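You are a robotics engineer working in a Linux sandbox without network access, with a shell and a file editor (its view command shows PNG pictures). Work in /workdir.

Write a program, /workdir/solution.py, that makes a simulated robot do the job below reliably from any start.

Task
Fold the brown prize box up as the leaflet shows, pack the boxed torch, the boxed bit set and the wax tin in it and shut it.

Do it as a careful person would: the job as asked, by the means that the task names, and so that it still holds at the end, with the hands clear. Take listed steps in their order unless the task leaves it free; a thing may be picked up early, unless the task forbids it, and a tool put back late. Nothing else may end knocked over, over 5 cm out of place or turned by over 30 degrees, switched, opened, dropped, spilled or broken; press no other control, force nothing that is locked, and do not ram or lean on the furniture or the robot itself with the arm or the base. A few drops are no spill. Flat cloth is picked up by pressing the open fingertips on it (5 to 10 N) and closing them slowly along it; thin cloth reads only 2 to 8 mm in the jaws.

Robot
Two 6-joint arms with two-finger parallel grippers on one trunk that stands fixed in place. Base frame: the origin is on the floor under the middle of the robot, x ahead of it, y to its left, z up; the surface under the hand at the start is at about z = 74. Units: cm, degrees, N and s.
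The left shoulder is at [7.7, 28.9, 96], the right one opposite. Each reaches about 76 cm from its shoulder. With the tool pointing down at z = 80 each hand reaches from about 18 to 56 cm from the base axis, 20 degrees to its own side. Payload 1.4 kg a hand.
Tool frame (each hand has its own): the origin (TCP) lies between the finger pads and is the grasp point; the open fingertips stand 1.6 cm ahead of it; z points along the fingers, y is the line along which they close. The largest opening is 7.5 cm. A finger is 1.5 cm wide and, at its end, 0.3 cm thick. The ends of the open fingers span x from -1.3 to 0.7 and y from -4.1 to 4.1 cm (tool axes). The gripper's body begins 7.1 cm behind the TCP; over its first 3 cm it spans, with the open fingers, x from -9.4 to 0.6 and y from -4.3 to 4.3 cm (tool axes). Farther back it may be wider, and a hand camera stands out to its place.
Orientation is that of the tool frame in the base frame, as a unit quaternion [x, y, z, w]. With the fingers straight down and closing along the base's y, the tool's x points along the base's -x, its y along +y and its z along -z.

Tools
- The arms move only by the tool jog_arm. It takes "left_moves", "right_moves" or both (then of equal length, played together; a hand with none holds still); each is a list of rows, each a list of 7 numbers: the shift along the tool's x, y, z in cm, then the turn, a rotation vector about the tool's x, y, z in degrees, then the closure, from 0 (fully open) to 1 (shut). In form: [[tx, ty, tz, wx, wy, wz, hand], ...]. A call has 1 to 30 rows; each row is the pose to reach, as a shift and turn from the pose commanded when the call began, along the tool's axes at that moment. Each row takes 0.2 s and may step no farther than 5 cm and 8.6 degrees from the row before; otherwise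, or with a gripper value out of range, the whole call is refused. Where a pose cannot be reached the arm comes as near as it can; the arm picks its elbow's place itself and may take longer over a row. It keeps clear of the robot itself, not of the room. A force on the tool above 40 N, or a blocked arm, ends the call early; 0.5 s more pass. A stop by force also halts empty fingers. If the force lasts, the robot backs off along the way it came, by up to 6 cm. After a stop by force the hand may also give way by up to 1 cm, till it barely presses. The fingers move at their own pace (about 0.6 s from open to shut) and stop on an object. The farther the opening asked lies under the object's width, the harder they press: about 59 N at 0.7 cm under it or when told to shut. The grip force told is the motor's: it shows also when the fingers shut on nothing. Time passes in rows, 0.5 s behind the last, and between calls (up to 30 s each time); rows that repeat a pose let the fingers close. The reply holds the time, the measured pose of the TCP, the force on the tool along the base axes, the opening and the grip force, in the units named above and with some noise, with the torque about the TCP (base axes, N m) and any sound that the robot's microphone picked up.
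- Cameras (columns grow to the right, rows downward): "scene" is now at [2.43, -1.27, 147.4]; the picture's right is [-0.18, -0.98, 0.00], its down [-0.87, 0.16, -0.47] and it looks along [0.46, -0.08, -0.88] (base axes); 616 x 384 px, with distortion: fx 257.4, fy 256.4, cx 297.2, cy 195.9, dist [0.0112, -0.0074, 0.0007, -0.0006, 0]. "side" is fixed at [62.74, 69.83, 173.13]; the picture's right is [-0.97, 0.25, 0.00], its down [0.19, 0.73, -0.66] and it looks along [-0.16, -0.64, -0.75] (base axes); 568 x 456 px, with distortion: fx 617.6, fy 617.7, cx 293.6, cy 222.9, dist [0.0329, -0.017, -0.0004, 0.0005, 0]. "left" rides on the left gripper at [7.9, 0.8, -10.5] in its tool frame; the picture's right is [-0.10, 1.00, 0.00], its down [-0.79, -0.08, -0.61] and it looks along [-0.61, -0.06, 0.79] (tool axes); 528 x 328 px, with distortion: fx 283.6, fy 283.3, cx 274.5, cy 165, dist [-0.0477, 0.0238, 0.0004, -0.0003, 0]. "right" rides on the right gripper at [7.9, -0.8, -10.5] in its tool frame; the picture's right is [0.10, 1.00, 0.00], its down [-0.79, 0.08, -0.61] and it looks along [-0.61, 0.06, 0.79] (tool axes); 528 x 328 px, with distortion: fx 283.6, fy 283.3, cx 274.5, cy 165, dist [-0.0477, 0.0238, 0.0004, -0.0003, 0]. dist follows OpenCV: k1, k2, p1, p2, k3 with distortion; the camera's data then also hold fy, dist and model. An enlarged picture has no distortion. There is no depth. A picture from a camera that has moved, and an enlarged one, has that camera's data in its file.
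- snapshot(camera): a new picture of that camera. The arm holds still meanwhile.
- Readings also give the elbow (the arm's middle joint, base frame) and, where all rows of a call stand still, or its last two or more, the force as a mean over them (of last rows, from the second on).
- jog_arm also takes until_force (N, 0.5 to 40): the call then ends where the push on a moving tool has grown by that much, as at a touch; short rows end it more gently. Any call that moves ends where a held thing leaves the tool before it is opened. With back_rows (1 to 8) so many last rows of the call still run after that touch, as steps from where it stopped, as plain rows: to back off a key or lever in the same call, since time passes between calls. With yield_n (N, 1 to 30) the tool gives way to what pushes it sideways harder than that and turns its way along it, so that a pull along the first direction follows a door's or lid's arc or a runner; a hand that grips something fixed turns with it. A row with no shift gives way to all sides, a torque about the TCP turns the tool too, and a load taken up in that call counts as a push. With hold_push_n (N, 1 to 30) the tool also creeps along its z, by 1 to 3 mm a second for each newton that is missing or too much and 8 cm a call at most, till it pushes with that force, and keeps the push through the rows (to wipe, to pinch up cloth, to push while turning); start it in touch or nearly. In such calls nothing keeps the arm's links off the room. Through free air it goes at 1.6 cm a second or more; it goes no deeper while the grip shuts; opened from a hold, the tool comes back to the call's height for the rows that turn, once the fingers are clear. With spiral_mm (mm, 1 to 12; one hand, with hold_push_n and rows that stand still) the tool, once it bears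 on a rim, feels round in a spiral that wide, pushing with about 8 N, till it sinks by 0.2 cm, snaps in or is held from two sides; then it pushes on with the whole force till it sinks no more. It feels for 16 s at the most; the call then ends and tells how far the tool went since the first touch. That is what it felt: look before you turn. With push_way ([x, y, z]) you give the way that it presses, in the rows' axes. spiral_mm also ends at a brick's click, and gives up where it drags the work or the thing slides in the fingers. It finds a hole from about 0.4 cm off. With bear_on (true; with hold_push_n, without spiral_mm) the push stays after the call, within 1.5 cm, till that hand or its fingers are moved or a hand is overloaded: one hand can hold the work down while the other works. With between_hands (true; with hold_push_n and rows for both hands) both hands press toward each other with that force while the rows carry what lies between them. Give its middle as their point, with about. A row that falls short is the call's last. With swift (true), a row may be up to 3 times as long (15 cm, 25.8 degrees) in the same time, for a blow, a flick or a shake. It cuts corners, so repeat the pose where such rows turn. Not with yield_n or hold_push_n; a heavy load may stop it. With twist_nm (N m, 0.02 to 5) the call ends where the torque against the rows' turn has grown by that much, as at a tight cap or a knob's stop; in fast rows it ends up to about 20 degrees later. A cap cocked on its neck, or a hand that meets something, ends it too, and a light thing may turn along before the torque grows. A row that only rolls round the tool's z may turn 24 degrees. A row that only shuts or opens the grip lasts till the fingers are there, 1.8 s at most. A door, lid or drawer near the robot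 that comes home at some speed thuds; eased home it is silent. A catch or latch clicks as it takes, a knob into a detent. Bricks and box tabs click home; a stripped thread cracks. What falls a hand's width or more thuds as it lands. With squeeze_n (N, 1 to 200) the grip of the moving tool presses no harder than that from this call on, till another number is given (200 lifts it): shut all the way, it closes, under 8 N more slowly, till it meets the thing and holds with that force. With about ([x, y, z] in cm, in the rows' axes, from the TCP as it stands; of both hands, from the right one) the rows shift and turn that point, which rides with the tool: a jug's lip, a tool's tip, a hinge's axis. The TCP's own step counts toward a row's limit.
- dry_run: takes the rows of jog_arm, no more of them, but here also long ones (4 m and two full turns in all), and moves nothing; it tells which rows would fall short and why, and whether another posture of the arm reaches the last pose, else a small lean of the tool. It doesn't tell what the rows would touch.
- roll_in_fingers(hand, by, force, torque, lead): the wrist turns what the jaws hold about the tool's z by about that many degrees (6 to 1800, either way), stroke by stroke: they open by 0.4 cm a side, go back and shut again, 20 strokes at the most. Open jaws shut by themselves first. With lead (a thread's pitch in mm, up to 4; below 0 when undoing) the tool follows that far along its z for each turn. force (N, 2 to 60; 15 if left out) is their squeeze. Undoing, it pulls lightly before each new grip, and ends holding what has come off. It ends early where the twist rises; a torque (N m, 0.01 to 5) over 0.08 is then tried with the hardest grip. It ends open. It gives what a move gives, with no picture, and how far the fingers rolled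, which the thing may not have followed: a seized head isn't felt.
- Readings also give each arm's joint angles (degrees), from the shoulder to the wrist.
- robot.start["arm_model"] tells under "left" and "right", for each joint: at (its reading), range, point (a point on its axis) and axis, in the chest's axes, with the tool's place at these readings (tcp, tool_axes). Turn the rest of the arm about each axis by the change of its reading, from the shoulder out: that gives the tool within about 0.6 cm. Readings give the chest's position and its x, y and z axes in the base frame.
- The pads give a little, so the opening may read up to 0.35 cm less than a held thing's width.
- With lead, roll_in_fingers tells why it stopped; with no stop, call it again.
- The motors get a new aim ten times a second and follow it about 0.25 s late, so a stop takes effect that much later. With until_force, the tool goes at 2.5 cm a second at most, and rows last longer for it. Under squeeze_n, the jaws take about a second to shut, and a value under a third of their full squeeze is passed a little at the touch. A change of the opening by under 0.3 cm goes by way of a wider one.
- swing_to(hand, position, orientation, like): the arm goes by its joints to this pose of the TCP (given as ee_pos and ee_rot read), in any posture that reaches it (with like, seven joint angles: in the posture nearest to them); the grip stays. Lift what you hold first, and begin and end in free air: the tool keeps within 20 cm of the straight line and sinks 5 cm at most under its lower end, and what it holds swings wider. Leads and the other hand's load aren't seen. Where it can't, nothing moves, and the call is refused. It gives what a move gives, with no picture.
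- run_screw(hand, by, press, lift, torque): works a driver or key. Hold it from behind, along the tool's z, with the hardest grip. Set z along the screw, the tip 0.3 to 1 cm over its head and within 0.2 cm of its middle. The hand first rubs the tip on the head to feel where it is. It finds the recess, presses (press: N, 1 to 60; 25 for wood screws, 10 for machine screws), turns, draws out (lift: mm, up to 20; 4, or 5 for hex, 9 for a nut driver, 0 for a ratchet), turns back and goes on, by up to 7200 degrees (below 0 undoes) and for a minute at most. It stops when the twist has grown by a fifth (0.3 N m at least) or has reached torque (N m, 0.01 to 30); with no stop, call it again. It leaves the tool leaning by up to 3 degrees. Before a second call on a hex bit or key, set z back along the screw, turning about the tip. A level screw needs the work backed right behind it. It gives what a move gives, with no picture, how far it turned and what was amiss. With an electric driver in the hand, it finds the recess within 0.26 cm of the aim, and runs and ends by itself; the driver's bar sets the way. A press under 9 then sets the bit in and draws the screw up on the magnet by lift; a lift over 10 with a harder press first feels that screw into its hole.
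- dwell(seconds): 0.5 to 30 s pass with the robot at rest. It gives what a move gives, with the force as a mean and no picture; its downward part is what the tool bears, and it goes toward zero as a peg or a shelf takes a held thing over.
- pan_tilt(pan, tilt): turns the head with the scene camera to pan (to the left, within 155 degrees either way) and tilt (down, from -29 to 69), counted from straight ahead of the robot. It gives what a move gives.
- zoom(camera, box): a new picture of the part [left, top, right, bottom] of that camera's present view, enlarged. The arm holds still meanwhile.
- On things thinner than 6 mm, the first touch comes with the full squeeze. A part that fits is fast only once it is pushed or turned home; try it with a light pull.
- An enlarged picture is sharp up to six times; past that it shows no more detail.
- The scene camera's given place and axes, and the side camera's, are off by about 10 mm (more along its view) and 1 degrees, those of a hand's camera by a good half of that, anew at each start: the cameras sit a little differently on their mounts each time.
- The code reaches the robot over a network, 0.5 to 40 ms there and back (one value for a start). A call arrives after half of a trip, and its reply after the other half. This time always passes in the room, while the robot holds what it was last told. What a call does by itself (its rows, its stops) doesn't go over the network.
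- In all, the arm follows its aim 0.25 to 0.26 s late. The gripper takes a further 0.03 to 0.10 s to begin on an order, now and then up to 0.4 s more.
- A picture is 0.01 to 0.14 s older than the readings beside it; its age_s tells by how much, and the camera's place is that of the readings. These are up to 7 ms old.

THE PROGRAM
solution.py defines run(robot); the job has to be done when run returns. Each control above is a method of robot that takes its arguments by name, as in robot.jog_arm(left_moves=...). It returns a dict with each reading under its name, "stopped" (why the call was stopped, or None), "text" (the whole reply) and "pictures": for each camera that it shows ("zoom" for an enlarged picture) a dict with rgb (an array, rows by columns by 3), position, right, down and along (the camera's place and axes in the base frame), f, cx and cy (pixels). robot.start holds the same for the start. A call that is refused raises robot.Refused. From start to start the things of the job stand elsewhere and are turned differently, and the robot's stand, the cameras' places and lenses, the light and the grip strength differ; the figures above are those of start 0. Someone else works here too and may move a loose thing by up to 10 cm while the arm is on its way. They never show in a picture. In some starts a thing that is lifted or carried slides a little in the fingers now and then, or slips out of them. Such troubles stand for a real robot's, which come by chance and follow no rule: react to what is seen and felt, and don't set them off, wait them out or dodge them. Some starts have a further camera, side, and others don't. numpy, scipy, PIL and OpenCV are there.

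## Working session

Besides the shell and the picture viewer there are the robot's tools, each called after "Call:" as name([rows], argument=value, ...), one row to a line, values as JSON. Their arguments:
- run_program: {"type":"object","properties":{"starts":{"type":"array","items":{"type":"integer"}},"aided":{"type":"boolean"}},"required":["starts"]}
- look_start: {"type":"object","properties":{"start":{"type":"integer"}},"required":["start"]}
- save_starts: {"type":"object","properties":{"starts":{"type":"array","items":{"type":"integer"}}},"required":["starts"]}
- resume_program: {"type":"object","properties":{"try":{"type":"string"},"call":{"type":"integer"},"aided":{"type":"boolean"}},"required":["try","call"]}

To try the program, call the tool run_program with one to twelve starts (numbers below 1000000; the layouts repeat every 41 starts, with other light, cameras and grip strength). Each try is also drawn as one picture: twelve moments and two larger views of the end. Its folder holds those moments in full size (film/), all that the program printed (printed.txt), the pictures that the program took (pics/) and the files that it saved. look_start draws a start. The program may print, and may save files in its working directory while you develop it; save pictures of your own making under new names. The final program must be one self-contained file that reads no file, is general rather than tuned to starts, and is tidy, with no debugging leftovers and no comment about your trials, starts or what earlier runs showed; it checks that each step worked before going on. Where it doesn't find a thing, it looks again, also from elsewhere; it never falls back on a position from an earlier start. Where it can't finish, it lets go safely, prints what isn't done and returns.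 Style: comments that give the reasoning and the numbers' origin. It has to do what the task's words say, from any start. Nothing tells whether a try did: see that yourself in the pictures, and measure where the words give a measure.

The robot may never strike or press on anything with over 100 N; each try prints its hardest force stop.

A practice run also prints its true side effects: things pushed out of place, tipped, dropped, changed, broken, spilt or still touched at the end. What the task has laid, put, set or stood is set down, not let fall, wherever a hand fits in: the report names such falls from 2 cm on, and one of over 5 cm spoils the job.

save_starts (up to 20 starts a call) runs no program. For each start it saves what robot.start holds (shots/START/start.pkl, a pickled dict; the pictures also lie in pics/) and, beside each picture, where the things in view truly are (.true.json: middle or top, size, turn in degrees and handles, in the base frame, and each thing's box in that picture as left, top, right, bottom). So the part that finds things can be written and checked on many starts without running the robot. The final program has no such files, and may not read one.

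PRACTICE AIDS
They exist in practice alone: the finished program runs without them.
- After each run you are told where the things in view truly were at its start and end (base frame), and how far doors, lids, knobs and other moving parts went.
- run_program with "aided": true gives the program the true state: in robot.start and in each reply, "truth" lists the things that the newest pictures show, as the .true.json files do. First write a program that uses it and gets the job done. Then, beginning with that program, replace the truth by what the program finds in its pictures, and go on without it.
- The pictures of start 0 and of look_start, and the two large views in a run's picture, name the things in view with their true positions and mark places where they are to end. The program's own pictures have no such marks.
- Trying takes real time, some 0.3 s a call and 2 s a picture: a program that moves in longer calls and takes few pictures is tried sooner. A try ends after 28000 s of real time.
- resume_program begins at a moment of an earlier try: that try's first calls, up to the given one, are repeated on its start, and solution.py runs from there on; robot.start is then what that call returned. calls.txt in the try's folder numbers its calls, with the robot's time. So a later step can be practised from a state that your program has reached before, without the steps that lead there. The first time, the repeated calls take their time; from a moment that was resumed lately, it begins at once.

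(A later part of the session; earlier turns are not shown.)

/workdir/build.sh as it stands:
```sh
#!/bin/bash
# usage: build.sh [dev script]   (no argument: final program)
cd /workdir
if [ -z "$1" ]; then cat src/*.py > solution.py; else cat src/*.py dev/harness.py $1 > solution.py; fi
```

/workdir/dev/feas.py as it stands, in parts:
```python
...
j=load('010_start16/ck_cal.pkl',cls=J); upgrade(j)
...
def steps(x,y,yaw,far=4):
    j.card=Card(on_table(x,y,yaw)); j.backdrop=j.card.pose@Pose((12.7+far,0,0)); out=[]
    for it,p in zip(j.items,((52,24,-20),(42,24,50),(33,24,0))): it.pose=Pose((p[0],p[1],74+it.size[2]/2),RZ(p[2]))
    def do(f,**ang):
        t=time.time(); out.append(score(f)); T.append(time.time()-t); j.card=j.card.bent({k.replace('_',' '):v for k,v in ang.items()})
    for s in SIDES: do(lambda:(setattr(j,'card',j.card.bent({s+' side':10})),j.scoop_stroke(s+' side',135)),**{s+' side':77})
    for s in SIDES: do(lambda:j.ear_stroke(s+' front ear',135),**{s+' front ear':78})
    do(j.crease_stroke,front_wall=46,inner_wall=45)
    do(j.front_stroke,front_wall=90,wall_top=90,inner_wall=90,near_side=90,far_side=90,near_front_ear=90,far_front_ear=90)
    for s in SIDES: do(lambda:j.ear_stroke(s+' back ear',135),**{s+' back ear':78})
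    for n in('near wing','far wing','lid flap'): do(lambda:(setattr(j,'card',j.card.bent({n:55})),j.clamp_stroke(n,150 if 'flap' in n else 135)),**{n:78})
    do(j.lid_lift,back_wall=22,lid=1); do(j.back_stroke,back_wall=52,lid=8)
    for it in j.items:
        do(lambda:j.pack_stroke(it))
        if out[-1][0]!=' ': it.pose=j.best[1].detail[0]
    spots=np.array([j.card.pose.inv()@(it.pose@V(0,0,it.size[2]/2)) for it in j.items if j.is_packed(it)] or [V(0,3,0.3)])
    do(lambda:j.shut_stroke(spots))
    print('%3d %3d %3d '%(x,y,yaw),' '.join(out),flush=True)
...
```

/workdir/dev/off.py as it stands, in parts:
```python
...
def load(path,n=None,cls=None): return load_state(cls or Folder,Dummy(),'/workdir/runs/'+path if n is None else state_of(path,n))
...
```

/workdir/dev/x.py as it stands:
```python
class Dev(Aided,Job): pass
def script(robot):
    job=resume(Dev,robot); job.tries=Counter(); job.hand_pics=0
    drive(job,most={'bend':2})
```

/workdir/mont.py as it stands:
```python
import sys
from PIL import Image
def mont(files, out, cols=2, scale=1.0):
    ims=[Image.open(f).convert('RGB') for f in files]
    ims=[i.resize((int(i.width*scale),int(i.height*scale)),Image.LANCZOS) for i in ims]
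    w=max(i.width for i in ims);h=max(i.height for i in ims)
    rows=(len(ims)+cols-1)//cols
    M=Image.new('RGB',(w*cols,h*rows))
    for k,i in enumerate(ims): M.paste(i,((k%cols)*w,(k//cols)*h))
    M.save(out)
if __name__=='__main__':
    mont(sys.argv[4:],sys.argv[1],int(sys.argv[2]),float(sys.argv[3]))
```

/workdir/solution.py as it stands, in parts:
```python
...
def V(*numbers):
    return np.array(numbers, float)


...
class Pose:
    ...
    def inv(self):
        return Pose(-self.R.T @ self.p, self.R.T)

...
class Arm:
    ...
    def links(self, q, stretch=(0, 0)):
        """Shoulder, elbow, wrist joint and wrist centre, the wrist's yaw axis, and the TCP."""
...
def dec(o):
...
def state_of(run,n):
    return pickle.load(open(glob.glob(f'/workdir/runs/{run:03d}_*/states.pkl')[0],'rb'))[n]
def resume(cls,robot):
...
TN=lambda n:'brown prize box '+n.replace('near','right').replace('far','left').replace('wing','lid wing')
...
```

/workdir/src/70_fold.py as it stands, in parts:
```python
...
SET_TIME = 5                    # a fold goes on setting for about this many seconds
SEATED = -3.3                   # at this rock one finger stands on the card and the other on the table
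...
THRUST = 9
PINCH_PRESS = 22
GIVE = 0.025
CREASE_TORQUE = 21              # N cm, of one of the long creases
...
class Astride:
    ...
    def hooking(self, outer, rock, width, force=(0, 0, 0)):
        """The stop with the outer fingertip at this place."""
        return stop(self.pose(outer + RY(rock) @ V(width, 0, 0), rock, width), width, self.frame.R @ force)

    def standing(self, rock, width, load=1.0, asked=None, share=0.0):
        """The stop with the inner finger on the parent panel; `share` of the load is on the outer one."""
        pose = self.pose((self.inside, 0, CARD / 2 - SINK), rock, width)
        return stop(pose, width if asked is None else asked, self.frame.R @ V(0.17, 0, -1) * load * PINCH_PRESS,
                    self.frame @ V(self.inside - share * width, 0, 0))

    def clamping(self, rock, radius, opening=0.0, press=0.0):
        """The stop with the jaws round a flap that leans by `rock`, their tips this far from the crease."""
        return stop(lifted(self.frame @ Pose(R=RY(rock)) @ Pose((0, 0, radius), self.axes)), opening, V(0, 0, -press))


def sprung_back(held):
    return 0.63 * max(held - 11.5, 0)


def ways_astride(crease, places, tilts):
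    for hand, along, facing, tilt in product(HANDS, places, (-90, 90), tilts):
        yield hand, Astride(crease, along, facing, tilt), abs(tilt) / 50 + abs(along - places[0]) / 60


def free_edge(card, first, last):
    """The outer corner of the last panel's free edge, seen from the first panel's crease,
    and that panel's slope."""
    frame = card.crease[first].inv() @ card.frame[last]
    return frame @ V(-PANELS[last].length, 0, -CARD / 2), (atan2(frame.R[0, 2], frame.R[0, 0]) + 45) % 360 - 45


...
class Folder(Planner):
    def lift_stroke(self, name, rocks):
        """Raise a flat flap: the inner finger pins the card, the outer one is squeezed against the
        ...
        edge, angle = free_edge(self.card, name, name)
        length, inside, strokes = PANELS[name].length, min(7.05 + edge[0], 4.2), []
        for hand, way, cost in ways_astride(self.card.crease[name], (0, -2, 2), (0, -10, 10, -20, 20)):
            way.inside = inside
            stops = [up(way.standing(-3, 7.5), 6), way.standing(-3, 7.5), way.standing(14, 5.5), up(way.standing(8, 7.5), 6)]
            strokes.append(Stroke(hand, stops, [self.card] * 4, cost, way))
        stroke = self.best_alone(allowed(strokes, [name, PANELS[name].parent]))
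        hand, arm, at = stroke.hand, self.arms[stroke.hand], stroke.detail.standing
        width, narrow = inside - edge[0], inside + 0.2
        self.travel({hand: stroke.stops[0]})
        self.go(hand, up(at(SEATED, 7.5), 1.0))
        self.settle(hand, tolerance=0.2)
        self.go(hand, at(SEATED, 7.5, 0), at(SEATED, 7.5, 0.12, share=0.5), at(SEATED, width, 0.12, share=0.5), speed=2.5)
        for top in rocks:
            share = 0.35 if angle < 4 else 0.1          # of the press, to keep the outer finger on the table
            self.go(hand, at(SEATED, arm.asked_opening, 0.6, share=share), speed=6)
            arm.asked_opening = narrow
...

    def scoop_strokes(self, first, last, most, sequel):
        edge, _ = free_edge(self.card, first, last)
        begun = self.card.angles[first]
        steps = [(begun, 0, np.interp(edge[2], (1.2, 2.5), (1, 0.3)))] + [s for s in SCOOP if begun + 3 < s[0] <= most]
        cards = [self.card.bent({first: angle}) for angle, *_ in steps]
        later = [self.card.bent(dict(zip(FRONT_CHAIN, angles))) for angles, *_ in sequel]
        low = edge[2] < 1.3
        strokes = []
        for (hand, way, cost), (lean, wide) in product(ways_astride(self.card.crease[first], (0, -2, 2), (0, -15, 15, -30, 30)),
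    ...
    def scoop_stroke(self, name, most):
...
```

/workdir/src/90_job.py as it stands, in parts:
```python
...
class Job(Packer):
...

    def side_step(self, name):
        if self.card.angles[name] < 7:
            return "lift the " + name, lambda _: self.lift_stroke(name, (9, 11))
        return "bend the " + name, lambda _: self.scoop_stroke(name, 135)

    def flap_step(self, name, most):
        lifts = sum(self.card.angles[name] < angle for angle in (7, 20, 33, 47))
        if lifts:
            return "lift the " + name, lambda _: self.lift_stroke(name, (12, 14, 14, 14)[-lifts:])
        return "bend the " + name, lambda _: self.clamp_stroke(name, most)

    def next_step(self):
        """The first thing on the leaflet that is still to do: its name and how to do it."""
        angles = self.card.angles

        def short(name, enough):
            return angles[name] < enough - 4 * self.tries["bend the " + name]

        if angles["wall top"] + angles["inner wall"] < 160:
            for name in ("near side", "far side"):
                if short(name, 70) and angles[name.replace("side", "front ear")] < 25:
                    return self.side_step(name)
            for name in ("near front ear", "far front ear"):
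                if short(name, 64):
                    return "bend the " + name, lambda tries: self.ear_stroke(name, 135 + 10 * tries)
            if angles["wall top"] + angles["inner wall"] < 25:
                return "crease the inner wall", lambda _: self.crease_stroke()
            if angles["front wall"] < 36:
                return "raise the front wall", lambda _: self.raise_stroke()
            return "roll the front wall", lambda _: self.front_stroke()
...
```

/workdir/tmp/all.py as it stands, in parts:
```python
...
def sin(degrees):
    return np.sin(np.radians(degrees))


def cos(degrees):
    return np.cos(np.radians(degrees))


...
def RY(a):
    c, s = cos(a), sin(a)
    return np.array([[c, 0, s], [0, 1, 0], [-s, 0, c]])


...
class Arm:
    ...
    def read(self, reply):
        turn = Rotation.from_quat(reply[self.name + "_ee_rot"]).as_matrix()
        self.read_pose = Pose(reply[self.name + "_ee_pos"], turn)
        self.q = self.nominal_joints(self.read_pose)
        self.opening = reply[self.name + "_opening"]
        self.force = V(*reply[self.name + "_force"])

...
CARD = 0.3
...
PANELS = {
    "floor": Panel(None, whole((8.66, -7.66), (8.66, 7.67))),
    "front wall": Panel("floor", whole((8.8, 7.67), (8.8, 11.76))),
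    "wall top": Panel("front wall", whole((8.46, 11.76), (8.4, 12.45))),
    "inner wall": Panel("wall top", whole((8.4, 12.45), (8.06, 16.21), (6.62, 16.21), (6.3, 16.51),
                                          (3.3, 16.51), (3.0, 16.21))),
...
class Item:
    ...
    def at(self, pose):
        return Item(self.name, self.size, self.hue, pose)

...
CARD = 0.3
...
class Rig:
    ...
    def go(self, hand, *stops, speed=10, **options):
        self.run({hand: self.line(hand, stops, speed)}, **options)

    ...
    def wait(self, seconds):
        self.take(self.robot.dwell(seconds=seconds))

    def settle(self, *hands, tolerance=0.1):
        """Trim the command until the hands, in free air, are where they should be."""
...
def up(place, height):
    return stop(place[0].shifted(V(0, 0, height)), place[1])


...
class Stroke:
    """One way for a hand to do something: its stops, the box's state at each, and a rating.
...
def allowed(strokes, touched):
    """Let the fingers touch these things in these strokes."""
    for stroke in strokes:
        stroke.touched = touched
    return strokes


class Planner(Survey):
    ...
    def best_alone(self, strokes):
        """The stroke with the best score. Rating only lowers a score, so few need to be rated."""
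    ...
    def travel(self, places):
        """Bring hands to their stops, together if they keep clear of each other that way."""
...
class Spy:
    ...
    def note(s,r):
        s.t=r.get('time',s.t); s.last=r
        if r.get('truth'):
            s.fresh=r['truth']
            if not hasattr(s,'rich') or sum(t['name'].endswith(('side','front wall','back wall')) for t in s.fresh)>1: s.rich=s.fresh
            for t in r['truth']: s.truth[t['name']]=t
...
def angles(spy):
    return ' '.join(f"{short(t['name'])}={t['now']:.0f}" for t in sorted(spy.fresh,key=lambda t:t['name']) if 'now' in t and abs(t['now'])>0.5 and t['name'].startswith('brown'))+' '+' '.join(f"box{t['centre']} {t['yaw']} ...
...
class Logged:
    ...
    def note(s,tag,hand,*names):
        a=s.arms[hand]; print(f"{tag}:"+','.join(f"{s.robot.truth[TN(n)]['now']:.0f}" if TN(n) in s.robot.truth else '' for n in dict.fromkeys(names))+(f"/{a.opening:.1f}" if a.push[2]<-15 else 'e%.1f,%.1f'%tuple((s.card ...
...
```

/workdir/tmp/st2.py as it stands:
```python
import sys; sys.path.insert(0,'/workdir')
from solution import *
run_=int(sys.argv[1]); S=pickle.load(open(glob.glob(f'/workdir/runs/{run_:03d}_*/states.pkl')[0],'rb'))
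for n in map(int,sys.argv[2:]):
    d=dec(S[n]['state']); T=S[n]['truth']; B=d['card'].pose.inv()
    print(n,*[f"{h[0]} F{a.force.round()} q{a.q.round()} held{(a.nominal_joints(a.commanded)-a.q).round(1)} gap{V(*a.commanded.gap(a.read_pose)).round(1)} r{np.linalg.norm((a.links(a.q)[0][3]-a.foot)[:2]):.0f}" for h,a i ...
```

Call:
resume_program(try="runs/060_start16", call=326, aided=true)

```text
start 16: the program ran to its end; ended at 819 s after 117 calls; force stops 1, the hardest at 40 N; side effects: none; picture: runs/061_start16/film.png
truly, at the start (base frame, cm): brown prize box middle [40.1, -11.9, 74.1], turned -177.0 degrees; boxed torch middle [54.6, 19.0, 75.3], turned -179.0 degrees; brown prize box inside top [40.1, -12.1, 74.3], turned -177.0 degrees; boxed bit set middle [30.2, 15.0, 75.0], turned -155.0 degrees; wax tin middle [40.4, 21.6, 75.0], turned 174.0 degrees; brown prize box right side middle [29.4, -12.4, 74.1], turned to 0.0 degrees (shut 90.0, open 0.0); brown prize box right front ear middle [29.0, -2.5, 74.1], turned to -0.0 degrees (shut 90.0, open 0.0); brown prize box right back ear middle [29.8, -22.0, 74.1], turned to 0.0 degrees (shut 90.0, open 0.0); brown prize box front wall middle [39.7, -2.2, 74.1], turned to -0.0 degrees (shut 90.0, open 0.0); steel ball middle [37.3, 32.0, 75.9], turned -90.0 degrees; brown prize box wall top middle [39.5, 0.2, 74.1], turned to 0.0 degrees (shut 90.0, open 0.0); brown prize box inner wall middle [39.4, 2.5, 74.1], turned to 0.0 degrees (shut 90.0, open 0.0); steel ball middle [37.3, 36.0, 75.9], turned -90.0 degrees; brown prize box back wall middle [40.5, -21.6, 74.1], turned to -0.0 degrees (shut 90.0, open 0.0); teal cell middle [41.5, 33.8, 75.7], turned -90.0 degrees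; thumb nut middle [30.2, 39.5, 74.6], turned -90.0 degrees
truly, at the end (base frame, cm): brown prize box middle [38.5, -11.4, 74.2], turned 175.0 degrees; boxed torch middle [54.6, 19.0, 75.3], turned -179.0 degrees; brown prize box inside top [38.4, -11.6, 74.3], turned 175.0 degrees; boxed bit set middle [30.2, 15.0, 75.0], turned -155.0 degrees; wax tin middle [40.4, 21.6, 75.0], turned 174.0 degrees; thumb nut middle [30.2, 39.5, 74.6], turned -90.0 degrees; brown prize box right lid wing middle [28.4, -29.9, 75.7], turned to 77.0 degrees (shut 90.0, open 0.0); thumb nut middle [30.2, 45.5, 74.6], turned -90.0 degrees; steel ball middle [37.3, 36.0, 75.9], turned -90.0 degrees; steel ball middle [37.3, 40.0, 75.9], turned -90.0 degrees; steel ball middle [37.3, 32.0, 75.9], turned -90.0 degrees; steel ball middle [37.3, 44.0, 75.9], turned -90.0 degrees; brown prize box lid flap middle [36.2, -39.0, 74.2], turned to 0.9 degrees (shut 90.0, open 0.0); teal cell middle [41.5, 33.8, 75.7], turned -90.0 degrees; teal cell middle [41.5, 42.2, 75.7], turned -90.0 degrees; brown prize box lid middle [36.9, -30.3, 74.2], turned to 0.1 degrees (shut 90.0, open 0.0)
truly, parts that move: brown prize box right side turns from 90 (shut) to 0 (open) degrees: 0 at the start, 0 to 88.9 on the way, 88.7 at the end; brown prize box right front ear turns from 90 (shut) to 0 (open) degrees: -0 at the start, -0 to 95.1 on the way, 89.5 at the end; brown prize box right back ear turns from 90 (shut) to 0 (open) degrees: 0 at the start, -0.1 to 145.1 on the way, 82.9 at the end; brown prize box front wall turns from 90 (shut) to 0 (open) degrees: -0 at the start, -0 to 91.8 on the way, 89.3 at the end; brown prize box wall top turns from 90 (shut) to 0 (open) degrees: 0 at the start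, 0 to 86 on the way, 86 at the end; brown prize box inner wall turns from 90 (shut) to 0 (open) degrees: 0 at the start, 0 to 122.4 on the way, 93.2 at the end; brown prize box back wall turns from 90 (shut) to 0 (open) degrees: -0 at the start, -0.5 to 0.2 on the way, -0.1 at the end; brown prize box right lid wing turns from 90 (shut) to 0 (open) degrees: 0.2 at the start, 0.2 to 134.4 on the way, 77 at the end
resumed 060_start16 326
lift near wing <1.00 r[ -8 -19]z[-1  0]> | sq:0/6.7 12:31/6.4 | sq:12/6.3 14:49/5.7 | sq:24/5.9 14:62/5.1   >>[354] stopped in row 6 (right hand): the force on the tool passed its limit at 40 N (the readings are from after the stop); the commanded pose is now the me
| sq:33/5.1 14:74/4.0 [365 687s] (38.3,-12.0,0.2) nW=41
lift near wing <1.00 r[ -8 -19]z[-1  0]> | sq:71/4.3 14:89/4.3 [379 711s] (38.3,-12.0,0.2) nW=50
bend near wing <0.93 r[ -9 -19]z[-3  0]> 0.22:74e-0.1,-0.2 0.22:134e-0.1,-0.2 [386]  r[ -7.6 -18.8   0.6]e[-0.1  0.  -0.2]o0.2F[ 0  0 -3] (39.3,-11.7,-1.4) nW=134
[389 735s] (38.2,-11.9,0.3) nW=77
lift far wing <1.00 r[  8 -19]z[1 0]> | sq:0/6.6 12:6/5.1 | sq:7/6.1 14:40/5.4 | sq:19/5.0   >>[415] stopped in row 9 (right hand): the arm was blocked (hand on something outside); the commanded pose is now the measured one
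TROUBLE a move was stopped (stopped in row 9 (right hand): the arm was blocked (hand on something 
[416]  r[  9.1 -19.1   1.3]e[-0.   0.1 -0. ]o4.0F[0 0 0] (39.0,-11.6,-2.6) fW=21
[422 783s] (37.8,-11.8,-1.2) fW=21
lift far wing <1.00 r[  8 -19]z[1 0]> | sq:21/6.7 14:56/4.7 | sq:27/4.6 14:53/4.1 [443 819s] (37.4,-11.7,-3.2) fW=27
HALT lift the far wing
end call 443 t 819.2 cpu 2
```

```bash
cd /workdir; cat > tmp/st3.py <<'E'
import sys; sys.path.insert(0,'/workdir')
from solution import *
S=pickle.load(open(glob.glob(f'/workdir/runs/{int(sys.argv[1]):03d}_*/states.pkl')[0],'rb'))
for k in range(int(sys.argv[4]),int(sys.argv[5])):
    if k not in S: continue
    d=dec(S[k]['state']); a=d['arms'][sys.argv[2]]; B=d['card'].crease[sys.argv[3]].inv(); t=B@a.tip
    f=sorted([(t@V(0,s*a.opening/2,0))[::2].round(2) for s in(-1,1)],key=lambda p:p[0])
    print(k,re.sub(' +',' ',f"F{(B.R@a.force)[::2].round()} felt{(B.R@a.felt)[::2].round()} out{f[0]} in{f[1]} o{a.opening}"), S[k]['truth'][TN(sys.argv[3])]['now'])
E
python tmp/st3.py 61 right "far wing" 392 416
```

```text
392 F[-1. 2.] felt[-0. -2.] out[-3.48 0.37] in[4.01 0.8 ] o7.5 0.4
393 F[4. 1.] felt[0. 0.] out[-3.31 0.08] in[4.17 0.6 ] o7.5 0.4
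394 F[ 2. -1.] felt[-0. 3.] out[-3.62 0.18] in[3.87 0.62] o7.5 0.4
395 F[ 1. -2.] felt[0. 5.] out[-3.51 0.28] in[3.97 0.73] o7.5 0.4
396 F[-5. 3.] felt[ 0. -3.] out[-3.61 -0.23] in[3.47 0.07] o7.09 0.4
397 F[ 1. 13.] felt[ 2. -12.] out[-3.38 -0.44] in[ 3.68 -0.13] o7.07 0.4
398 F[-4. 20.] felt[ 3. -20.] out[-2.69 -0.71] in[ 3.86 -0.34] o6.56 0.4
399 F[-4. 19.] felt[ 3. -20.] out[-2.65 -0.69] in[ 3.88 -0.32] o6.54 0.4
400 F[-8. 19.] felt[ 1. -20.] out[-2.61 -0.03] in[ 3.88 -0.32] o6.5 12.0
401 F[-6. 17.] felt[ 1. -19.] out[-1.05 0.61] in[ 4. -0.34] o5.14 6.0
402 F[-3. 20.] felt[ 1. -20.] out[0.02 0.33] in[ 3.93 -0.35] o3.97 6.0
403 F[ 3. 16.] felt[ -0. -18.] out[-3.91 0.7 ] in[ 3.51 -0.12] o7.47 6.0
404 F[ 4. 15.] felt[ 1. -15.] out[-4.07 -0.43] in[ 3.41 -0.12] o7.49 6.0
405 F[-4. 22.] felt[ 2. -22.] out[-3.01 -0.49] in[ 3.09 -0.28] o6.1 7.3
406 F[-7. 18.] felt[ 2. -21.] out[-2.83 -0.5 ] in[ 3.11 -0.32] o5.94 8.2
407 F[-8. 19.] felt[ 2. -19.] out[-2.58 0.1 ] in[ 3.27 -0.32] o5.86 19.7
408 F[-8. 16.] felt[ 3. -17.] out[-1.93 1.07] in[ 3.29 -0.36] o5.41 40.5
409 F[-7. 15.] felt[ 3. -16.] out[-1.76 1.02] in[ 3.2 -0.33] o5.14 38.0
410 F[-3. 13.] felt[ 1. -16.] out[-4.61 1.06] in[ 2.71 -0.1 ] o7.42 18.6
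411 F[ 3. 15.] felt[ 2. -16.] out[-4.81 -0.22] in[ 2.63 -0.11] o7.44 18.6
412 F[-2. 19.] felt[ 2. -23.] out[-2.44 -0.44] in[ 2.55 -0.26] o4.99 18.6
413 F[-6. 19.] felt[ 2. -21.] out[-2.14 -0.43] in[ 2.79 -0.33] o4.93 20.8
414 F[-6. 18.] felt[ 3. -18.] out[-1.87 0.12] in[ 2.81 -0.32] o4.7 31.6
415 F[-2. 1.] felt[ 6. -14.] out[-2.72 1.81] in[1.06 0.42] o4.03 20.6
```

```bash
cd /workdir; python - <<'E'
p='src/70_fold.py'; s=open(p).read()
a=s.index('        width, narrow = inside - edge[0], inside + 0.2'); b=s.index('    def scoop_strokes')
s=s[:a]+'''        narrow = inside + 0.2
        self.travel({hand: stroke.stops[0]})
        self.go(hand, up(at(SEATED, 7.5), 1.0))
        self.settle(hand, tolerance=0.25)
        for top in rocks:
            # A flat flap offers only 3 mm to hold, so it needs the most squeeze, and a share
            # of the press to keep the outer finger right down on the table.
            squeeze, press, share = (np.interp(angle, (4, 18), ends) for ends in ((14, 10), (21, 18), (0.35, 0)))
            width = inside + length * cos(angle)
            self.go(hand, at(SEATED, 7.5, 0), at(SEATED, 7.5, 2.5, share=0.5), at(SEATED, width, 2.5, share=0.5),
                    at(SEATED, width, 14, share=share), speed=2.5)
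            arm.asked_opening = narrow
            self.go(hand, *[at(SEATED, width - 0.3, load, narrow, share) for load in (14, 14, 14, 16, 18, press)], squeeze_n=5)
            self.note('| sq', hand, name)
            seated = arm.opening - length * cos(angle - SEATED)
            for rock in SEATED, top:
                slant = np.degrees(np.arcsin(sin(angle - SEATED) + inside / length * (sin(rock) - sin(SEATED))))
                self.go(hand, at(rock, max(seated * cos(rock) + length * cos(slant), narrow), press, narrow, share * (rock < 0)),
                        speed=1.2, squeeze_n=squeeze)
            self.note(rock, hand, name)
            self.wait(SET_TIME / 2)
            angle, arm.asked_opening = sprung_back(rock + slant), arm.opening
            self.go(hand, at(rock / 2, 7.5, 8), up(at(0, 7.5), 0.8), speed=6, squeeze_n=200)
        self.go(hand, stroke.stops[-1])

    def clamp_stroke(self, name, most):
        """Shut the jaws on a flap whose edge is off the table, and lean it over toward `most`.
        The edge sticks on the outer pad while the inner finger slides out along the card and rights it."""
        edge, angle = free_edge(self.card, name, name)
        length, strokes = PANELS[name].length, []
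        for (hand, way, cost), first, last in product(ways_astride(self.card.crease[name], (0, -2, 2), range(-30, 31, 15)),
                                                      (-16, -10, -4), range(most - 90, 15, -8)):
            # The inner finger needs room in the fold.
            depth = min((edge[2] + CARD / 2) / cos(first), length - np.interp(last, (35, 60), (0.7, 1.3)))
            tip, slants = edge - RY(first) @ V(0, 0, depth), np.linspace(min(angle - first, 80), 90, 5)
            over = way.hooking(tip - V(0.8, 0, 0), first, 2.4 - edge[0])
            closing = [way.hooking(tip + RY(first + slant - angle) @ edge - edge, first,
                                   (depth * cos(slant) + CARD) / sin(slant), V(0, 0, -4)) for slant in slants]
            leaning = [way.clamping(rock, length - depth, 0, 4) for rock in np.linspace(first, last, 5)]
            stops = [up(over, 5), over, *closing, *leaning, *[way.clamping(0, length - depth, wide) for wide in (0, 4)],
                     way.clamping(0, length + 2.5, 4)]
            strokes.append(Stroke(hand, stops, [self.card] * len(stops),
                                  cost / 2 + (most - 90 - last) / 40 + max(45 - angle + first, 0) / 60))
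        stroke = self.best_alone(allowed(strokes, [name, PANELS[name].parent]))
        hand = stroke.hand
        self.travel({hand: stroke.stops[0]})
        self.go(hand, stroke.stops[1], stroke.stops[1])
        self.go(hand, *stroke.stops[2:8], speed=2)
        self.note(self.arms[hand].opening, hand, name)
        self.go(hand, *stroke.stops[8:-3], speed=4)
        self.wait(SET_TIME - 1)
        self.note(self.arms[hand].opening, hand, name)
        self.go(hand, *stroke.stops[-3:], speed=6)

'''+s[b:]
s=s.replace("def standing(self, rock, width, load=1.0,","def standing(self, rock, width, load=19,").replace(" * load * PINCH_PRESS"," * load").replace("PINCH_PRESS = 22\n","")
open(p,'w').write(s)
p='src/90_job.py'; s=open(p).read()
a=s.index('    def side_step'); b=s.index('    def next_step')
s=s[:a]+'''    def flap_step(self, name, most):
        lifts = sum(self.card.angles[name] < angle for angle in ((4, 9, 16) if "side" in name else (5, 16)))
        if lifts:
            rocks = [9 if self.card.angles[name] < 4 else 14] + [14] * (lifts - 1)
            return "lift the " + name, lambda _: self.lift_stroke(name, rocks)
        return "bend the " + name, lambda tries: self.clamp_stroke(name, min(most + 5 * tries, 150))

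'''+s[b:]
s=s.replace('self.side_step(name)','self.flap_step(name, 142)')
open(p,'w').write(s)
p='dev/feas.py'; s=open(p).read()
s=s.replace("10})),j.scoop_stroke(s+' side',135)","20})),j.clamp_stroke(s+' side',142)").replace("{n:55}","{n:20}")
open(p,'w').write(s)
E
./build.sh dev/x.py; python dev/feas.py 38,-12,0 35,-8,0 42,-10,0; python dev/mock0.py 16 60 326 2>&1 | head -7 | cut -c1-130
```

```text
               ns   fs  nfe  ffe  pre roll  nbe  fbe   nW   fW flap lift back  tor  bit  tin shut
 38 -12   0  r  5 r  4 l  7 l  6 l  7 l  8 r  7 r  7 r  7 r  4 r  5 r  9 r  1 l 10 l  7 l  6 r  8
 35  -8   0  l  5 r  6 l  7 l  6 l  8 r  8 r  7 r  7 r  8 r  5 r  4 r  9 r  0 l  8 l 10 l  6 r  1
 42 -10   0  r  3 r  4 l  7 l  6 l  7 l  7 r  7 r  7 r  6 r  4 r  5 r  9 r  2 l  8 l  7 l  7 r  9
[1.4 0.8 1.9 1.8 1.2 0.6 1.3 1.5 0.6 1.1 0.9 1.2 2.4 0.8 1.5 2.8 0.5]
lift near wing <1.00 r[ -8 -19]z[-1  0]> | sq:0/4.0 9:0/4.0 | sq:0/4.0 14:0/4.0 
bend near wing <1.00 r[ -8 -19]z[-3  0]> 0.0:0e-0.7,-0.2 0.0:0e1.0,-1.8 
lift far wing <1.00 r[  8 -19]z[1 0]> | sq:0/4.0 9:0/4.0 | sq:0/4.0 14:0/4.0 
bend far wing <1.00 r[  9 -19]z[1 0]> 0.0:0e0.3,-0.6 0.0:0e2.6,-2.5 
lift lid flap <1.00 r[  0 -26]z[ 0 -1]> | sq:0/4.1 9:0/4.1 | sq:0/4.1 14:0/4.1 
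bend lid flap <0.58 r[ -2 -26]z[ 0 -3]> 0.0:0e0.1,-0.3 0.0:0e0.7,-1.3 
lift lid <0.94 r[  8 -19]z[ 0 -2] l[-4  3]z[0 3]> 
```

Call:
resume_program(try="runs/060_start16", call=326, aided=true)

```text
start 16: the program ran to its end; ended at 845 s after 102 calls; force stops 0; side effects: none; picture: runs/062_start16/film.png
truly, at the start (base frame, cm): brown prize box middle [40.1, -11.9, 74.1], turned -177.0 degrees; boxed torch middle [54.6, 19.0, 75.3], turned -179.0 degrees; brown prize box inside top [40.1, -12.1, 74.3], turned -177.0 degrees; boxed bit set middle [30.2, 15.0, 75.0], turned -155.0 degrees; wax tin middle [40.4, 21.6, 75.0], turned 174.0 degrees; brown prize box right side middle [29.4, -12.4, 74.1], turned to 0.0 degrees (shut 90.0, open 0.0); brown prize box right front ear middle [29.0, -2.5, 74.1], turned to -0.0 degrees (shut 90.0, open 0.0); brown prize box right back ear middle [29.8, -22.0, 74.1], turned to 0.0 degrees (shut 90.0, open 0.0); brown prize box front wall middle [39.7, -2.2, 74.1], turned to -0.0 degrees (shut 90.0, open 0.0); steel ball middle [37.3, 32.0, 75.9], turned -90.0 degrees; brown prize box wall top middle [39.5, 0.2, 74.1], turned to 0.0 degrees (shut 90.0, open 0.0); brown prize box inner wall middle [39.4, 2.5, 74.1], turned to 0.0 degrees (shut 90.0, open 0.0); steel ball middle [37.3, 36.0, 75.9], turned -90.0 degrees; brown prize box back wall middle [40.5, -21.6, 74.1], turned to -0.0 degrees (shut 90.0, open 0.0); teal cell middle [41.5, 33.8, 75.7], turned -90.0 degrees; thumb nut middle [30.2, 39.5, 74.6], turned -90.0 degrees
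truly, at the end (base frame, cm): brown prize box middle [38.9, -11.5, 74.1], turned 175.0 degrees; boxed torch middle [54.6, 19.0, 75.3], turned -179.0 degrees; brown prize box inside top [38.9, -11.6, 74.3], turned 175.0 degrees; boxed bit set middle [30.2, 15.0, 75.0], turned -155.0 degrees; wax tin middle [40.4, 21.6, 75.0], turned 174.0 degrees; brown prize box lid flap middle [36.8, -36.7, 80.7], turned to 76.2 degrees (shut 90.0, open 0.0); brown prize box right lid wing middle [28.9, -29.1, 78.7], turned to 76.4 degrees (shut 90.0, open 0.0); thumb nut middle [30.2, 39.5, 74.6], turned -90.0 degrees; thumb nut middle [30.2, 45.5, 74.6], turned -90.0 degrees; steel ball middle [37.3, 40.0, 75.9], turned -90.0 degrees; steel ball middle [37.3, 36.0, 75.9], turned -90.0 degrees; steel ball middle [37.3, 44.0, 75.9], turned -90.0 degrees; steel ball middle [37.3, 32.0, 75.9], turned -90.0 degrees; brown prize box lid middle [37.4, -29.9, 77.2], turned to -0.5 degrees (shut 90.0, open 0.0); teal cell middle [41.5, 33.8, 75.7], turned -90.0 degrees; teal cell middle [41.5, 42.2, 75.7], turned -90.0 degrees
truly, parts that move: brown prize box right side turns from 90 (shut) to 0 (open) degrees: 0 at the start, 0 to 88.7 on the way, 88.7 at the end; brown prize box right front ear turns from 90 (shut) to 0 (open) degrees: -0 at the start, -0 to 89.5 on the way, 89.5 at the end; brown prize box right back ear turns from 90 (shut) to 0 (open) degrees: 0 at the start, 0 to 84.5 on the way, 83.2 at the end; brown prize box front wall turns from 90 (shut) to 0 (open) degrees: -0 at the start, -0 to 89.3 on the way, 89.3 at the end; brown prize box wall top turns from 90 (shut) to 0 (open) degrees: 0 at the start, 0 to 85.7 on the way, 85.6 at the end; brown prize box inner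 wall turns from 90 (shut) to 0 (open) degrees: 0 at the start, 0 to 93.3 on the way, 93.3 at the end; brown prize box back wall turns from 90 (shut) to 0 (open) degrees: -0 at the start, -0.2 to 42.9 on the way, 16 at the end; brown prize box right lid wing turns from 90 (shut) to 0 (open) degrees: 0.3 at the start, 0.2 to 133.6 on the way, 76.4 at the end
resumed 060_start16 326
lift near wing <1.00 r[ -8 -19]z[-1  0]> | sq:0/6.3 9:25/6.1 | sq:9/6.5 14:45/6.0 [344 658s] (38.1,-12.1,-0.4) nW=21
bend near wing <0.87 r[ -9 -19]z[-3  0]> 0.38:60e-0.6,0.1 0.19:134e0.5,0.3 [353 682s] (38.2,-12.1,-0.5) nW=77
lift far wing <1.00 r[  8 -19]z[1 0]> | sq:0/6.7 9:26/6.5 | sq:10/6.1 14:32/4.4 [371 716s] (37.4,-11.8,-3.2) fW=18
bend far wing <0.71 r[  9 -19]z[2 0]> 0.26:76e0.3,-0.0 0.22:134e0.2,0.0 [380 743s] (37.9,-11.6,-3.5) fW=77
lift lid flap <1.00 r[  0 -26]z[ 0 -1]> | sq:0/6.8 9:25/6.5 | sq:9/6.8 14:46/6.1 [398 775s] (37.9,-11.6,-3.6) lf=22
bend lid flap <0.47 r[  0 -27]z[ 0 -3]> 0.19:71e0.4,0.0 0.19:133e0.5,0.0 [407 796s] (37.8,-11.8,-3.4) lf=76
lift lid <0.94 r[  9 -22]z[ 0 -5] l[-4  3]z[-3  1]> [413]  r[  8.3 -16.5  11.2]e[-0.3 -0.6 -0.6]o0.3F[-1  2  4] (38.9,-11.5,-4.8) bw=43 l=5 nbe=84 fbe=84 fW=89
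[417 826s] (37.9,-11.7,-3.2) bw=16 l=-0
raise back wall <0.01 r[  0 -27]z[ 0 -6] l[5 3]z[-4  4]>   >>[419] the right forearm leant on something, up to 31 N
  >>[419] stopped in row 17 (right hand): the arm was blocked; the commanded pose is now the measured one
TROUBLE a move was stopped (stopped in row 17 (right hand): the arm was blocked; the commanded pos
[420]  l[ 7.6 13.7  9.9]e[0.1 0.1 0. ]o0.0F[0 0 0] r[ -0.9 -26.5  11.5]e[-0.   0.1  0. ]o0.0F[0 0 0] (38.9,-11.5,-4.7) 
[428 845s] (37.8,-11.7,-3.2) 
HALT raise the back wall
end call 428 t 844.6 cpu 8
```

```bash
cd /workdir; ls runs/062_start16/film; python tmp/st2.py 62 418 419 | sed 's/  */ /g'; python - <<'E'
import sys; sys.path.insert(0,'/workdir')
from solution import *
d=dec(state_of(62,419)['state']); a=d['arms']['right']
print(a.links(a.q)[0].round(1), a.aim.round(), a.links(a.aim)[0].round(1))
E
python mont.py tmp/m.png 2 0.9 shots/16/pics/*scene.png $(ls runs/062_start16/film/* | tail -1)
```

```text
00_623s.png
01_658s.png
02_658s.png
03_693s.png
04_693s.png
05_732s.png
06_732s.png
07_771s.png
08_771s.png
09_816s.png
10_816s.png
11_845s.png
[[  7.7 -31.   96. ]
 [ 20.3 -38.4 118. ]
 [ 40.3 -50.1 108. ]
 [ 38.7 -49.2 100.8]] [-32.  43.  90.  67.  37. -32.] [[  7.7 -31.1  96. ]
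 [ 22.9 -40.7 115.3]
 [ 41.5 -52.5 103. ]
 [ 39.4 -51.2  96. ]]Traceback (most recent call last):
  File "/workdir/tmp/st2.py", line 5, in <module>
    d=dec(S[n]['state']); T=S[n]['truth']; B=d['card'].pose.inv()
          ~^^^
KeyError: 418
```

View /workdir/tmp/m.png

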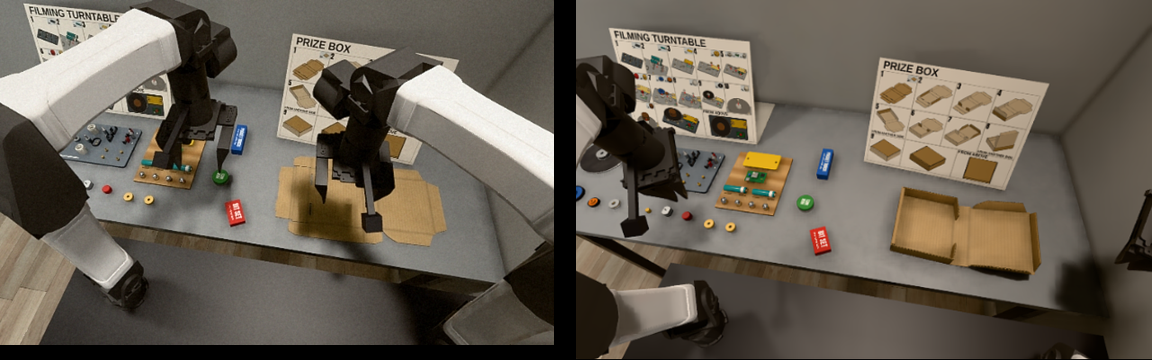

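```bash
cd /workdir; python mont.py tmp/m.png 4 0.62 $(for s in 0 1 2 3 4 5 6 7 8 9 10 11 12 13 14 15 17 18 19; do ls shots/$s/pics/*scene.png; done); cat src/30_vision.py src/50_survey.py
```

```text
# ------------------------------------------------------------------ the blank
# Box frame: origin on the table under the middle of the box's floor, y toward the front
# wall, x toward the side that lies farther from the robot. Sizes were measured on
# rectified pictures of the flat blank.

CARD = 0.3
HALF_OUTLINE = [
    (3.0, 16.21), (3.3, 16.51), (6.3, 16.51), (6.62, 16.21), (8.06, 16.21), (8.46, 11.76), (8.8, 11.76),
    (8.8, 7.67), (9.02, 7.33), (9.02, 12.52), (11.52, 12.52), (12.51, 10.52), (12.51, 7.33), (12.7, 7.33),
    (12.7, -7.33), (12.51, -7.33), (12.51, -10.22), (11.5, -12.18), (9.02, -12.18), (9.02, -7.33),
    (8.66, -7.66), (8.66, -11.76), (8.26, -11.76), (8.26, -12.38), (9.33, -12.82), (10.13, -13.62),
    (10.83, -14.73), (11.46, -16.05), (11.46, -24.1), (8.26, -25.33), (8.26, -26.12), (7.68, -26.12),
    (6.5, -29.28)]
OUTLINE = np.array(HALF_OUTLINE + [(-x, y) for x, y in HALF_OUTLINE[::-1]])
SLOTS = [np.array([(a, 6.68), (b, 6.68), (b, 7.13), (a, 7.13)]) for a, b in ((2.95, 6.68), (-6.68, -2.95))]


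def edge_points(polygons, height):
    """Points every half centimetre along clockwise outlines, with their outward normals."""
    points, normals = [], []
    for polygon in polygons:
        for a, b in zip(polygon, np.roll(polygon, -1, 0)):
            length, along = np.linalg.norm(b - a), unit(b - a)
            if length > 1:
                for s in np.linspace(0.3, length - 0.3, max(2, int(2 * length))):
                    points.append([*(a + s * along), height])
                    normals.append([-along[1], along[0], 0])
    return np.array(points), np.array(normals)


def blank_edges():
    """The flat blank's edges, less the slits beside the ears, which are too narrow to show."""
    points, normals = edge_points([OUTLINE] + SLOTS, CARD)
    slit = (abs(abs(points[:, 0]) - 8.85) < 0.25) & (abs(normals[:, 0]) > 0.99)
    return points[~slit], normals[~slit]


BLANK_POINTS, BLANK_NORMALS = blank_edges()


# ------------------------------------------------------------------ pictures

def camera_pose(picture):
    u, _, vt = np.linalg.svd(np.c_[picture["right"], picture["down"], picture["along"]])
    return Pose(picture["position"], u @ vt)


def sample(image, uv):
    uv = np.clip(uv, -5000, 5000).astype(np.float32)
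    flat = uv.reshape(len(uv), -1, 2)
    values = cv2.remap(image, flat[..., 0], flat[..., 1], cv2.INTER_LINEAR, borderMode=cv2.BORDER_REPLICATE)
    return values.reshape(uv.shape[:-1] + image.shape[2:])


class View:
    """A picture with its lens and the best known pose of its camera."""

    def __init__(self, picture, pose):
        self.rgb, self.pose = picture["rgb"], pose
        self.focal = V(picture["f"], picture.get("fy", picture["f"]))
        self.centre = V(picture["cx"], picture["cy"]) - 0.5      # given from the first pixel's corner
        self.dist = V(*picture.get("dist", [0] * 5))
        self.smooth = cv2.GaussianBlur(self.rgb.astype(np.float32), (0, 0), 0.7)
        # The table and walls are grey, which tells the camera's colour cast. Red less blue
        # is then near zero on table, shadows and the black hands alike, and high on card.
        pixels = cv2.blur(self.smooth, (5, 5))[::3, ::3].reshape(-1, 3)
        pixels = pixels[(pixels.min(1) > 45) & (pixels.max(1) < 250)]
        ratio = pixels[:, 0] / pixels[:, 2]
        ratio = ratio[(ratio > 0.55) & (ratio < 1.8)]
        self.cast = np.percentile(ratio, 25) if len(ratio) > 50 else 1.2
        self.brown = self.smooth[..., 0] - np.float32(self.cast) * self.smooth[..., 2]
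        dark = (cv2.blur(self.rgb, (5, 5)).max(2) < 32).astype(np.uint8)
        self.hidden = cv2.dilate(cv2.morphologyEx(dark, cv2.MORPH_OPEN, np.ones((7, 7))), np.ones((11, 11)))

    def project(self, points, pose=None):
        d = (pose or self.pose).inv() @ points
        x, y = np.moveaxis(d[..., :2] / np.maximum(d[..., 2:], 1e-3), -1, 0)
        k1, k2, p1, p2, k3 = self.dist
        r = np.minimum(x * x + y * y, 2.5)          # the lens formula folds back far outside the picture
        gain = 1 + r * (k1 + r * (k2 + r * k3))
        bent = np.stack([x * gain + 2 * p1 * x * y + p2 * (r + 2 * x * x),
                         y * gain + 2 * p2 * x * y + p1 * (r + 2 * y * y)], -1)
        return self.centre + self.focal * bent

    def ground(self, uv, height):
        """Where the rays through these pixels meet the level `height`."""
        flat = ((np.array(uv, float) - self.centre) / self.focal).reshape(-1, 1, 2)
        flat = cv2.undistortPoints(flat, np.eye(3), self.dist)[:, 0]
        rays = np.c_[flat, np.ones(len(flat))] @ self.pose.R.T
        return self.pose.p + rays * (height - self.pose.p[2]) / rays[:, 2:]

    def holds(self, uv, border=4):
        return ((uv > border) & (uv < V(*self.rgb.shape[1::-1]) - 1 - border)).all(-1)

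    def card_edges(self, points, normals, reach, pose=None):
        """Search up to `reach` pixels across each expected edge for the place where card ends.
        Returns the pixels, the search directions and which of them were found."""
        uv = self.project(points, pose)
        along = self.project(points + 0.05 * np.cross(normals, V(0, 0, 1)), pose) - uv
        across = unit(np.c_[along[:, 1], -along[:, 0]])
        across *= np.sign(((self.project(points + 0.05 * normals, pose) - uv) * across).sum(1))[:, None]
        steps = np.arange(-reach - 3, reach + 3.01, 0.5)
        profile = sample(self.brown, uv[:, None] + steps[:, None] * across[:, None])
        drop = profile[:, 4:-8] - profile[:, 8:-4]
        inside, outside = profile[:, 1:-11], profile[:, 11:-1]
        score = np.where((inside > 10) & (outside < 0.45 * inside), drop / (np.abs(inside) + 10), 0)
        i, last = np.arange(len(uv)), score.shape[1] - 2
        j = np.clip(score.argmax(1), 1, last)
        found = score[i, j] > 0.15
        for _ in range(3):          # climb to the steepest point of the edge
            j = np.clip(j - 1 + np.argmax([drop[i, j - 1], drop[i, j], drop[i, j + 1]], 0), 1, last)
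        a, b, c = drop[i, j - 1], drop[i, j], drop[i, j + 1]
        offset = steps[6 + j] + 0.5 * np.clip(0.5 * (a - c) / np.minimum(a - 2 * b + c, -1e-6), -1, 1)
        uv = uv + (offset[:, None] - 0.1) * across          # blur widens bright things by 0.1 pixel
        return uv, across, found & self.holds(uv) & (sample(self.hidden, uv) == 0)

    def locate(self, blank, spread, reaches):
        """Find the camera's pose from the flat blank. Returns the pose and the matched edges
        as (points, pixels, directions)."""
        points, normals = blank @ BLANK_POINTS, BLANK_NORMALS @ blank.R.T
        scale, x = np.repeat(spread, 3), np.zeros(6)
        for reach in reaches:
            uv, across, ok = self.card_edges(points, normals, reach, self.pose.nudged(x * scale))
            edges = points[ok], uv[ok], across[ok]
            noise = max(0.5, reach / 6)
            x, _ = robust_fit(lambda y: self.misfit(edges, self.pose.nudged(y * scale)) / noise, x)
        pose = self.pose.nudged(x * scale)
        close = abs(self.misfit(edges, pose)) < 1.0
        return pose, tuple(part[close] for part in edges)

    def misfit(self, edges, pose):
        points, uv, across = edges
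        return ((self.project(points, pose) - uv) * across).sum(1)


MAP_CELL = 0.5
MAP_X, MAP_Y = np.arange(-5, 95, MAP_CELL), np.arange(-90, 70, MAP_CELL)


def search_blank(view):
    """The flat blank's rough pose and how well it matches (1 at best): its outline, with a
    margin of bare table, is slid and turned over a map of the table's brown places."""
    grid = np.stack([*np.meshgrid(MAP_X, MAP_Y), np.full((len(MAP_Y), len(MAP_X)), TABLE + CARD)], -1)
    uv = view.project(grid)
    red, brown = sample(view.smooth[..., 0], uv), sample(view.brown, uv)
    evidence = (np.where((brown > 0.25 * red) & (red > 30), 1, -1) * view.holds(uv, 0)).astype(np.float32)
    middle, half = V(0, -6.4, 0), 58
    best = -1, None
    for yaw in range(-180, 180, 4):
        shape = np.zeros((2 * half + 1, 2 * half + 1), np.float32)
        corners = (OUTLINE - middle[:2]) @ RZ(yaw)[:2, :2].T / MAP_CELL + half
        cv2.fillPoly(shape, [np.round(corners * 8).astype(np.int32)], 1, shift=3)
        margin = cv2.dilate(shape, cv2.getStructuringElement(cv2.MORPH_ELLIPSE, (9, 9))) - shape
        match = cv2.filter2D(evidence, -1, 0.6 * shape / shape.sum() - 0.4 * margin / margin.sum())
        _, score, _, (column, row) = cv2.minMaxLoc(match)
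        if score > best[0]:
            best = score, on_table(MAP_X[column], MAP_Y[row], yaw) @ Pose(-middle)
    return best


# ------------------------------------------------------------------ survey and calibration

class Survey(Rig):
    """Finds the blank and uses it as a target to calibrate the head camera and both arms."""

    def park(self, *hands):
        """Lift the hands and swing them out of the head camera's view of the work."""
        for hand in hands:
            arm = self.arms[hand]
            self.play({hand: self.arc(hand, arm.tip_at(V(arm.side * 10, -5, 105, 70, 0, 0)))})

    def find_blank(self):
        self.park(*HANDS)
        pan, _ = self.robot.start["head pan, tilt"]
        for turn in (0, -30, 30, -60, 60):
            self.robot.pan_tilt(pan=pan + turn, tilt=58)
            score, self.box = search_blank(self.head_view())
            if score > 0.6:
                break
        else:
            raise Trouble("the flat box was not found")
        view = self.head_view(Card(self.box).corners, 6)
        pose, _ = view.locate(self.box, (2, 2), (24, 12, 6, 3, 3))
        self.head_fix = pose @ view.pose.inv()

    def calibration_poses(self, arm, count):
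        """Hand poses over the blank that show it well and differ as much as possible."""
        lens, chance, options = self.lenses[arm.name], np.random.default_rng(0), []
        points = self.box @ BLANK_POINTS
        for _ in range(4000):
            a = chance.uniform(-1, 1, 6)
            place = self.box @ (V(0, -3, 13) + a[:3] * V(12, 20, 5))
            bearing = atan2(*(arm.foot - place)[1::-1])
            pose = Pose(place, RZ(bearing) @ RX(40 * a[3]) @ tool(110 * a[4], 20 + 35 * a[5]))
            q = arm.joints_for(pose)
            if joint_margin(q) < 8:
                continue
            uv = lens.project(points, arm.true_camera(q, arm.errors))
            seen = lens.holds(uv, 25) & (uv[:, 1] < 0.62 * lens.rgb.shape[0])        # the fingers fill the rest
            if min((abs(BLANK_NORMALS[seen, :2]) > 0.7).sum(0)) < 30:
                continue
            if self.clear_of_room(arm, q, 4):
                options.append(q)
        if len(options) < count:
            raise Trouble("the blank is out of the %s hand's reach" % arm.name)
        options = np.array(options)
        scaled = options / options.std(0)
        chosen = [np.linalg.norm(scaled - scaled.mean(0), axis=1).argmin()]
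        while len(chosen) < count:
            chosen.append(np.linalg.norm(scaled[:, None] - scaled[chosen], axis=2).min(1).argmax())
        tour = [chosen.pop(0)]
        while chosen:
            tour.append(min(chosen, key=lambda k: abs(options[k] - options[tour[-1]]).max()))
            chosen.remove(tour[-1])
        return options[tour]

    def clear_of_room(self, arm, q, height):
        balls = arm_balls(arm, q, FULL_OPENING)
        centres, radii = balls[:, :3], balls[:, 3]
        local = self.box.inv() @ centres
        low = centres[:, 2] - radii < 93
        return ((local[:, 2] - radii).min() > height and (local[:, 0] + radii - 0.3 * local[:, 2]).max() < 12
                and (centres[:, 0] - radii)[low].min(initial=99) > 18)

    def calibrate(self, hand):
        arm, shots = self.arms[hand], []
        for q in self.calibration_poses(arm, 12):
            path = self.arc(hand, arm.tip_at(q), FULL_OPENING)
            self.play({hand: path + path[-1:] * 2})
            view = self.hand_view(hand)
            _, edges = view.locate(self.box, (1.5, 4), (40, 30, 20, 12, 6, 3, 3))
            if len(edges[0]) > 50:
                shots.append((view, edges, arm.link_angles))
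                self.fit_arm(arm, shots)
        self.park(hand)
        self.shots = shots

    @staticmethod
    def fit_arm(arm, shots):
        def residuals(x):
            return np.concatenate([view.misfit(edges, arm.true_camera(q, x * ARM_SPREAD))
                                   for view, edges, q in shots]) / 6
        x, _ = robust_fit(residuals, arm.errors / ARM_SPREAD, 3)
        arm.errors = x * ARM_SPREAD
        print(arm.name, len(shots[-1][1][0]), (6 * residuals(x)).std().round(2), end="; ")
```

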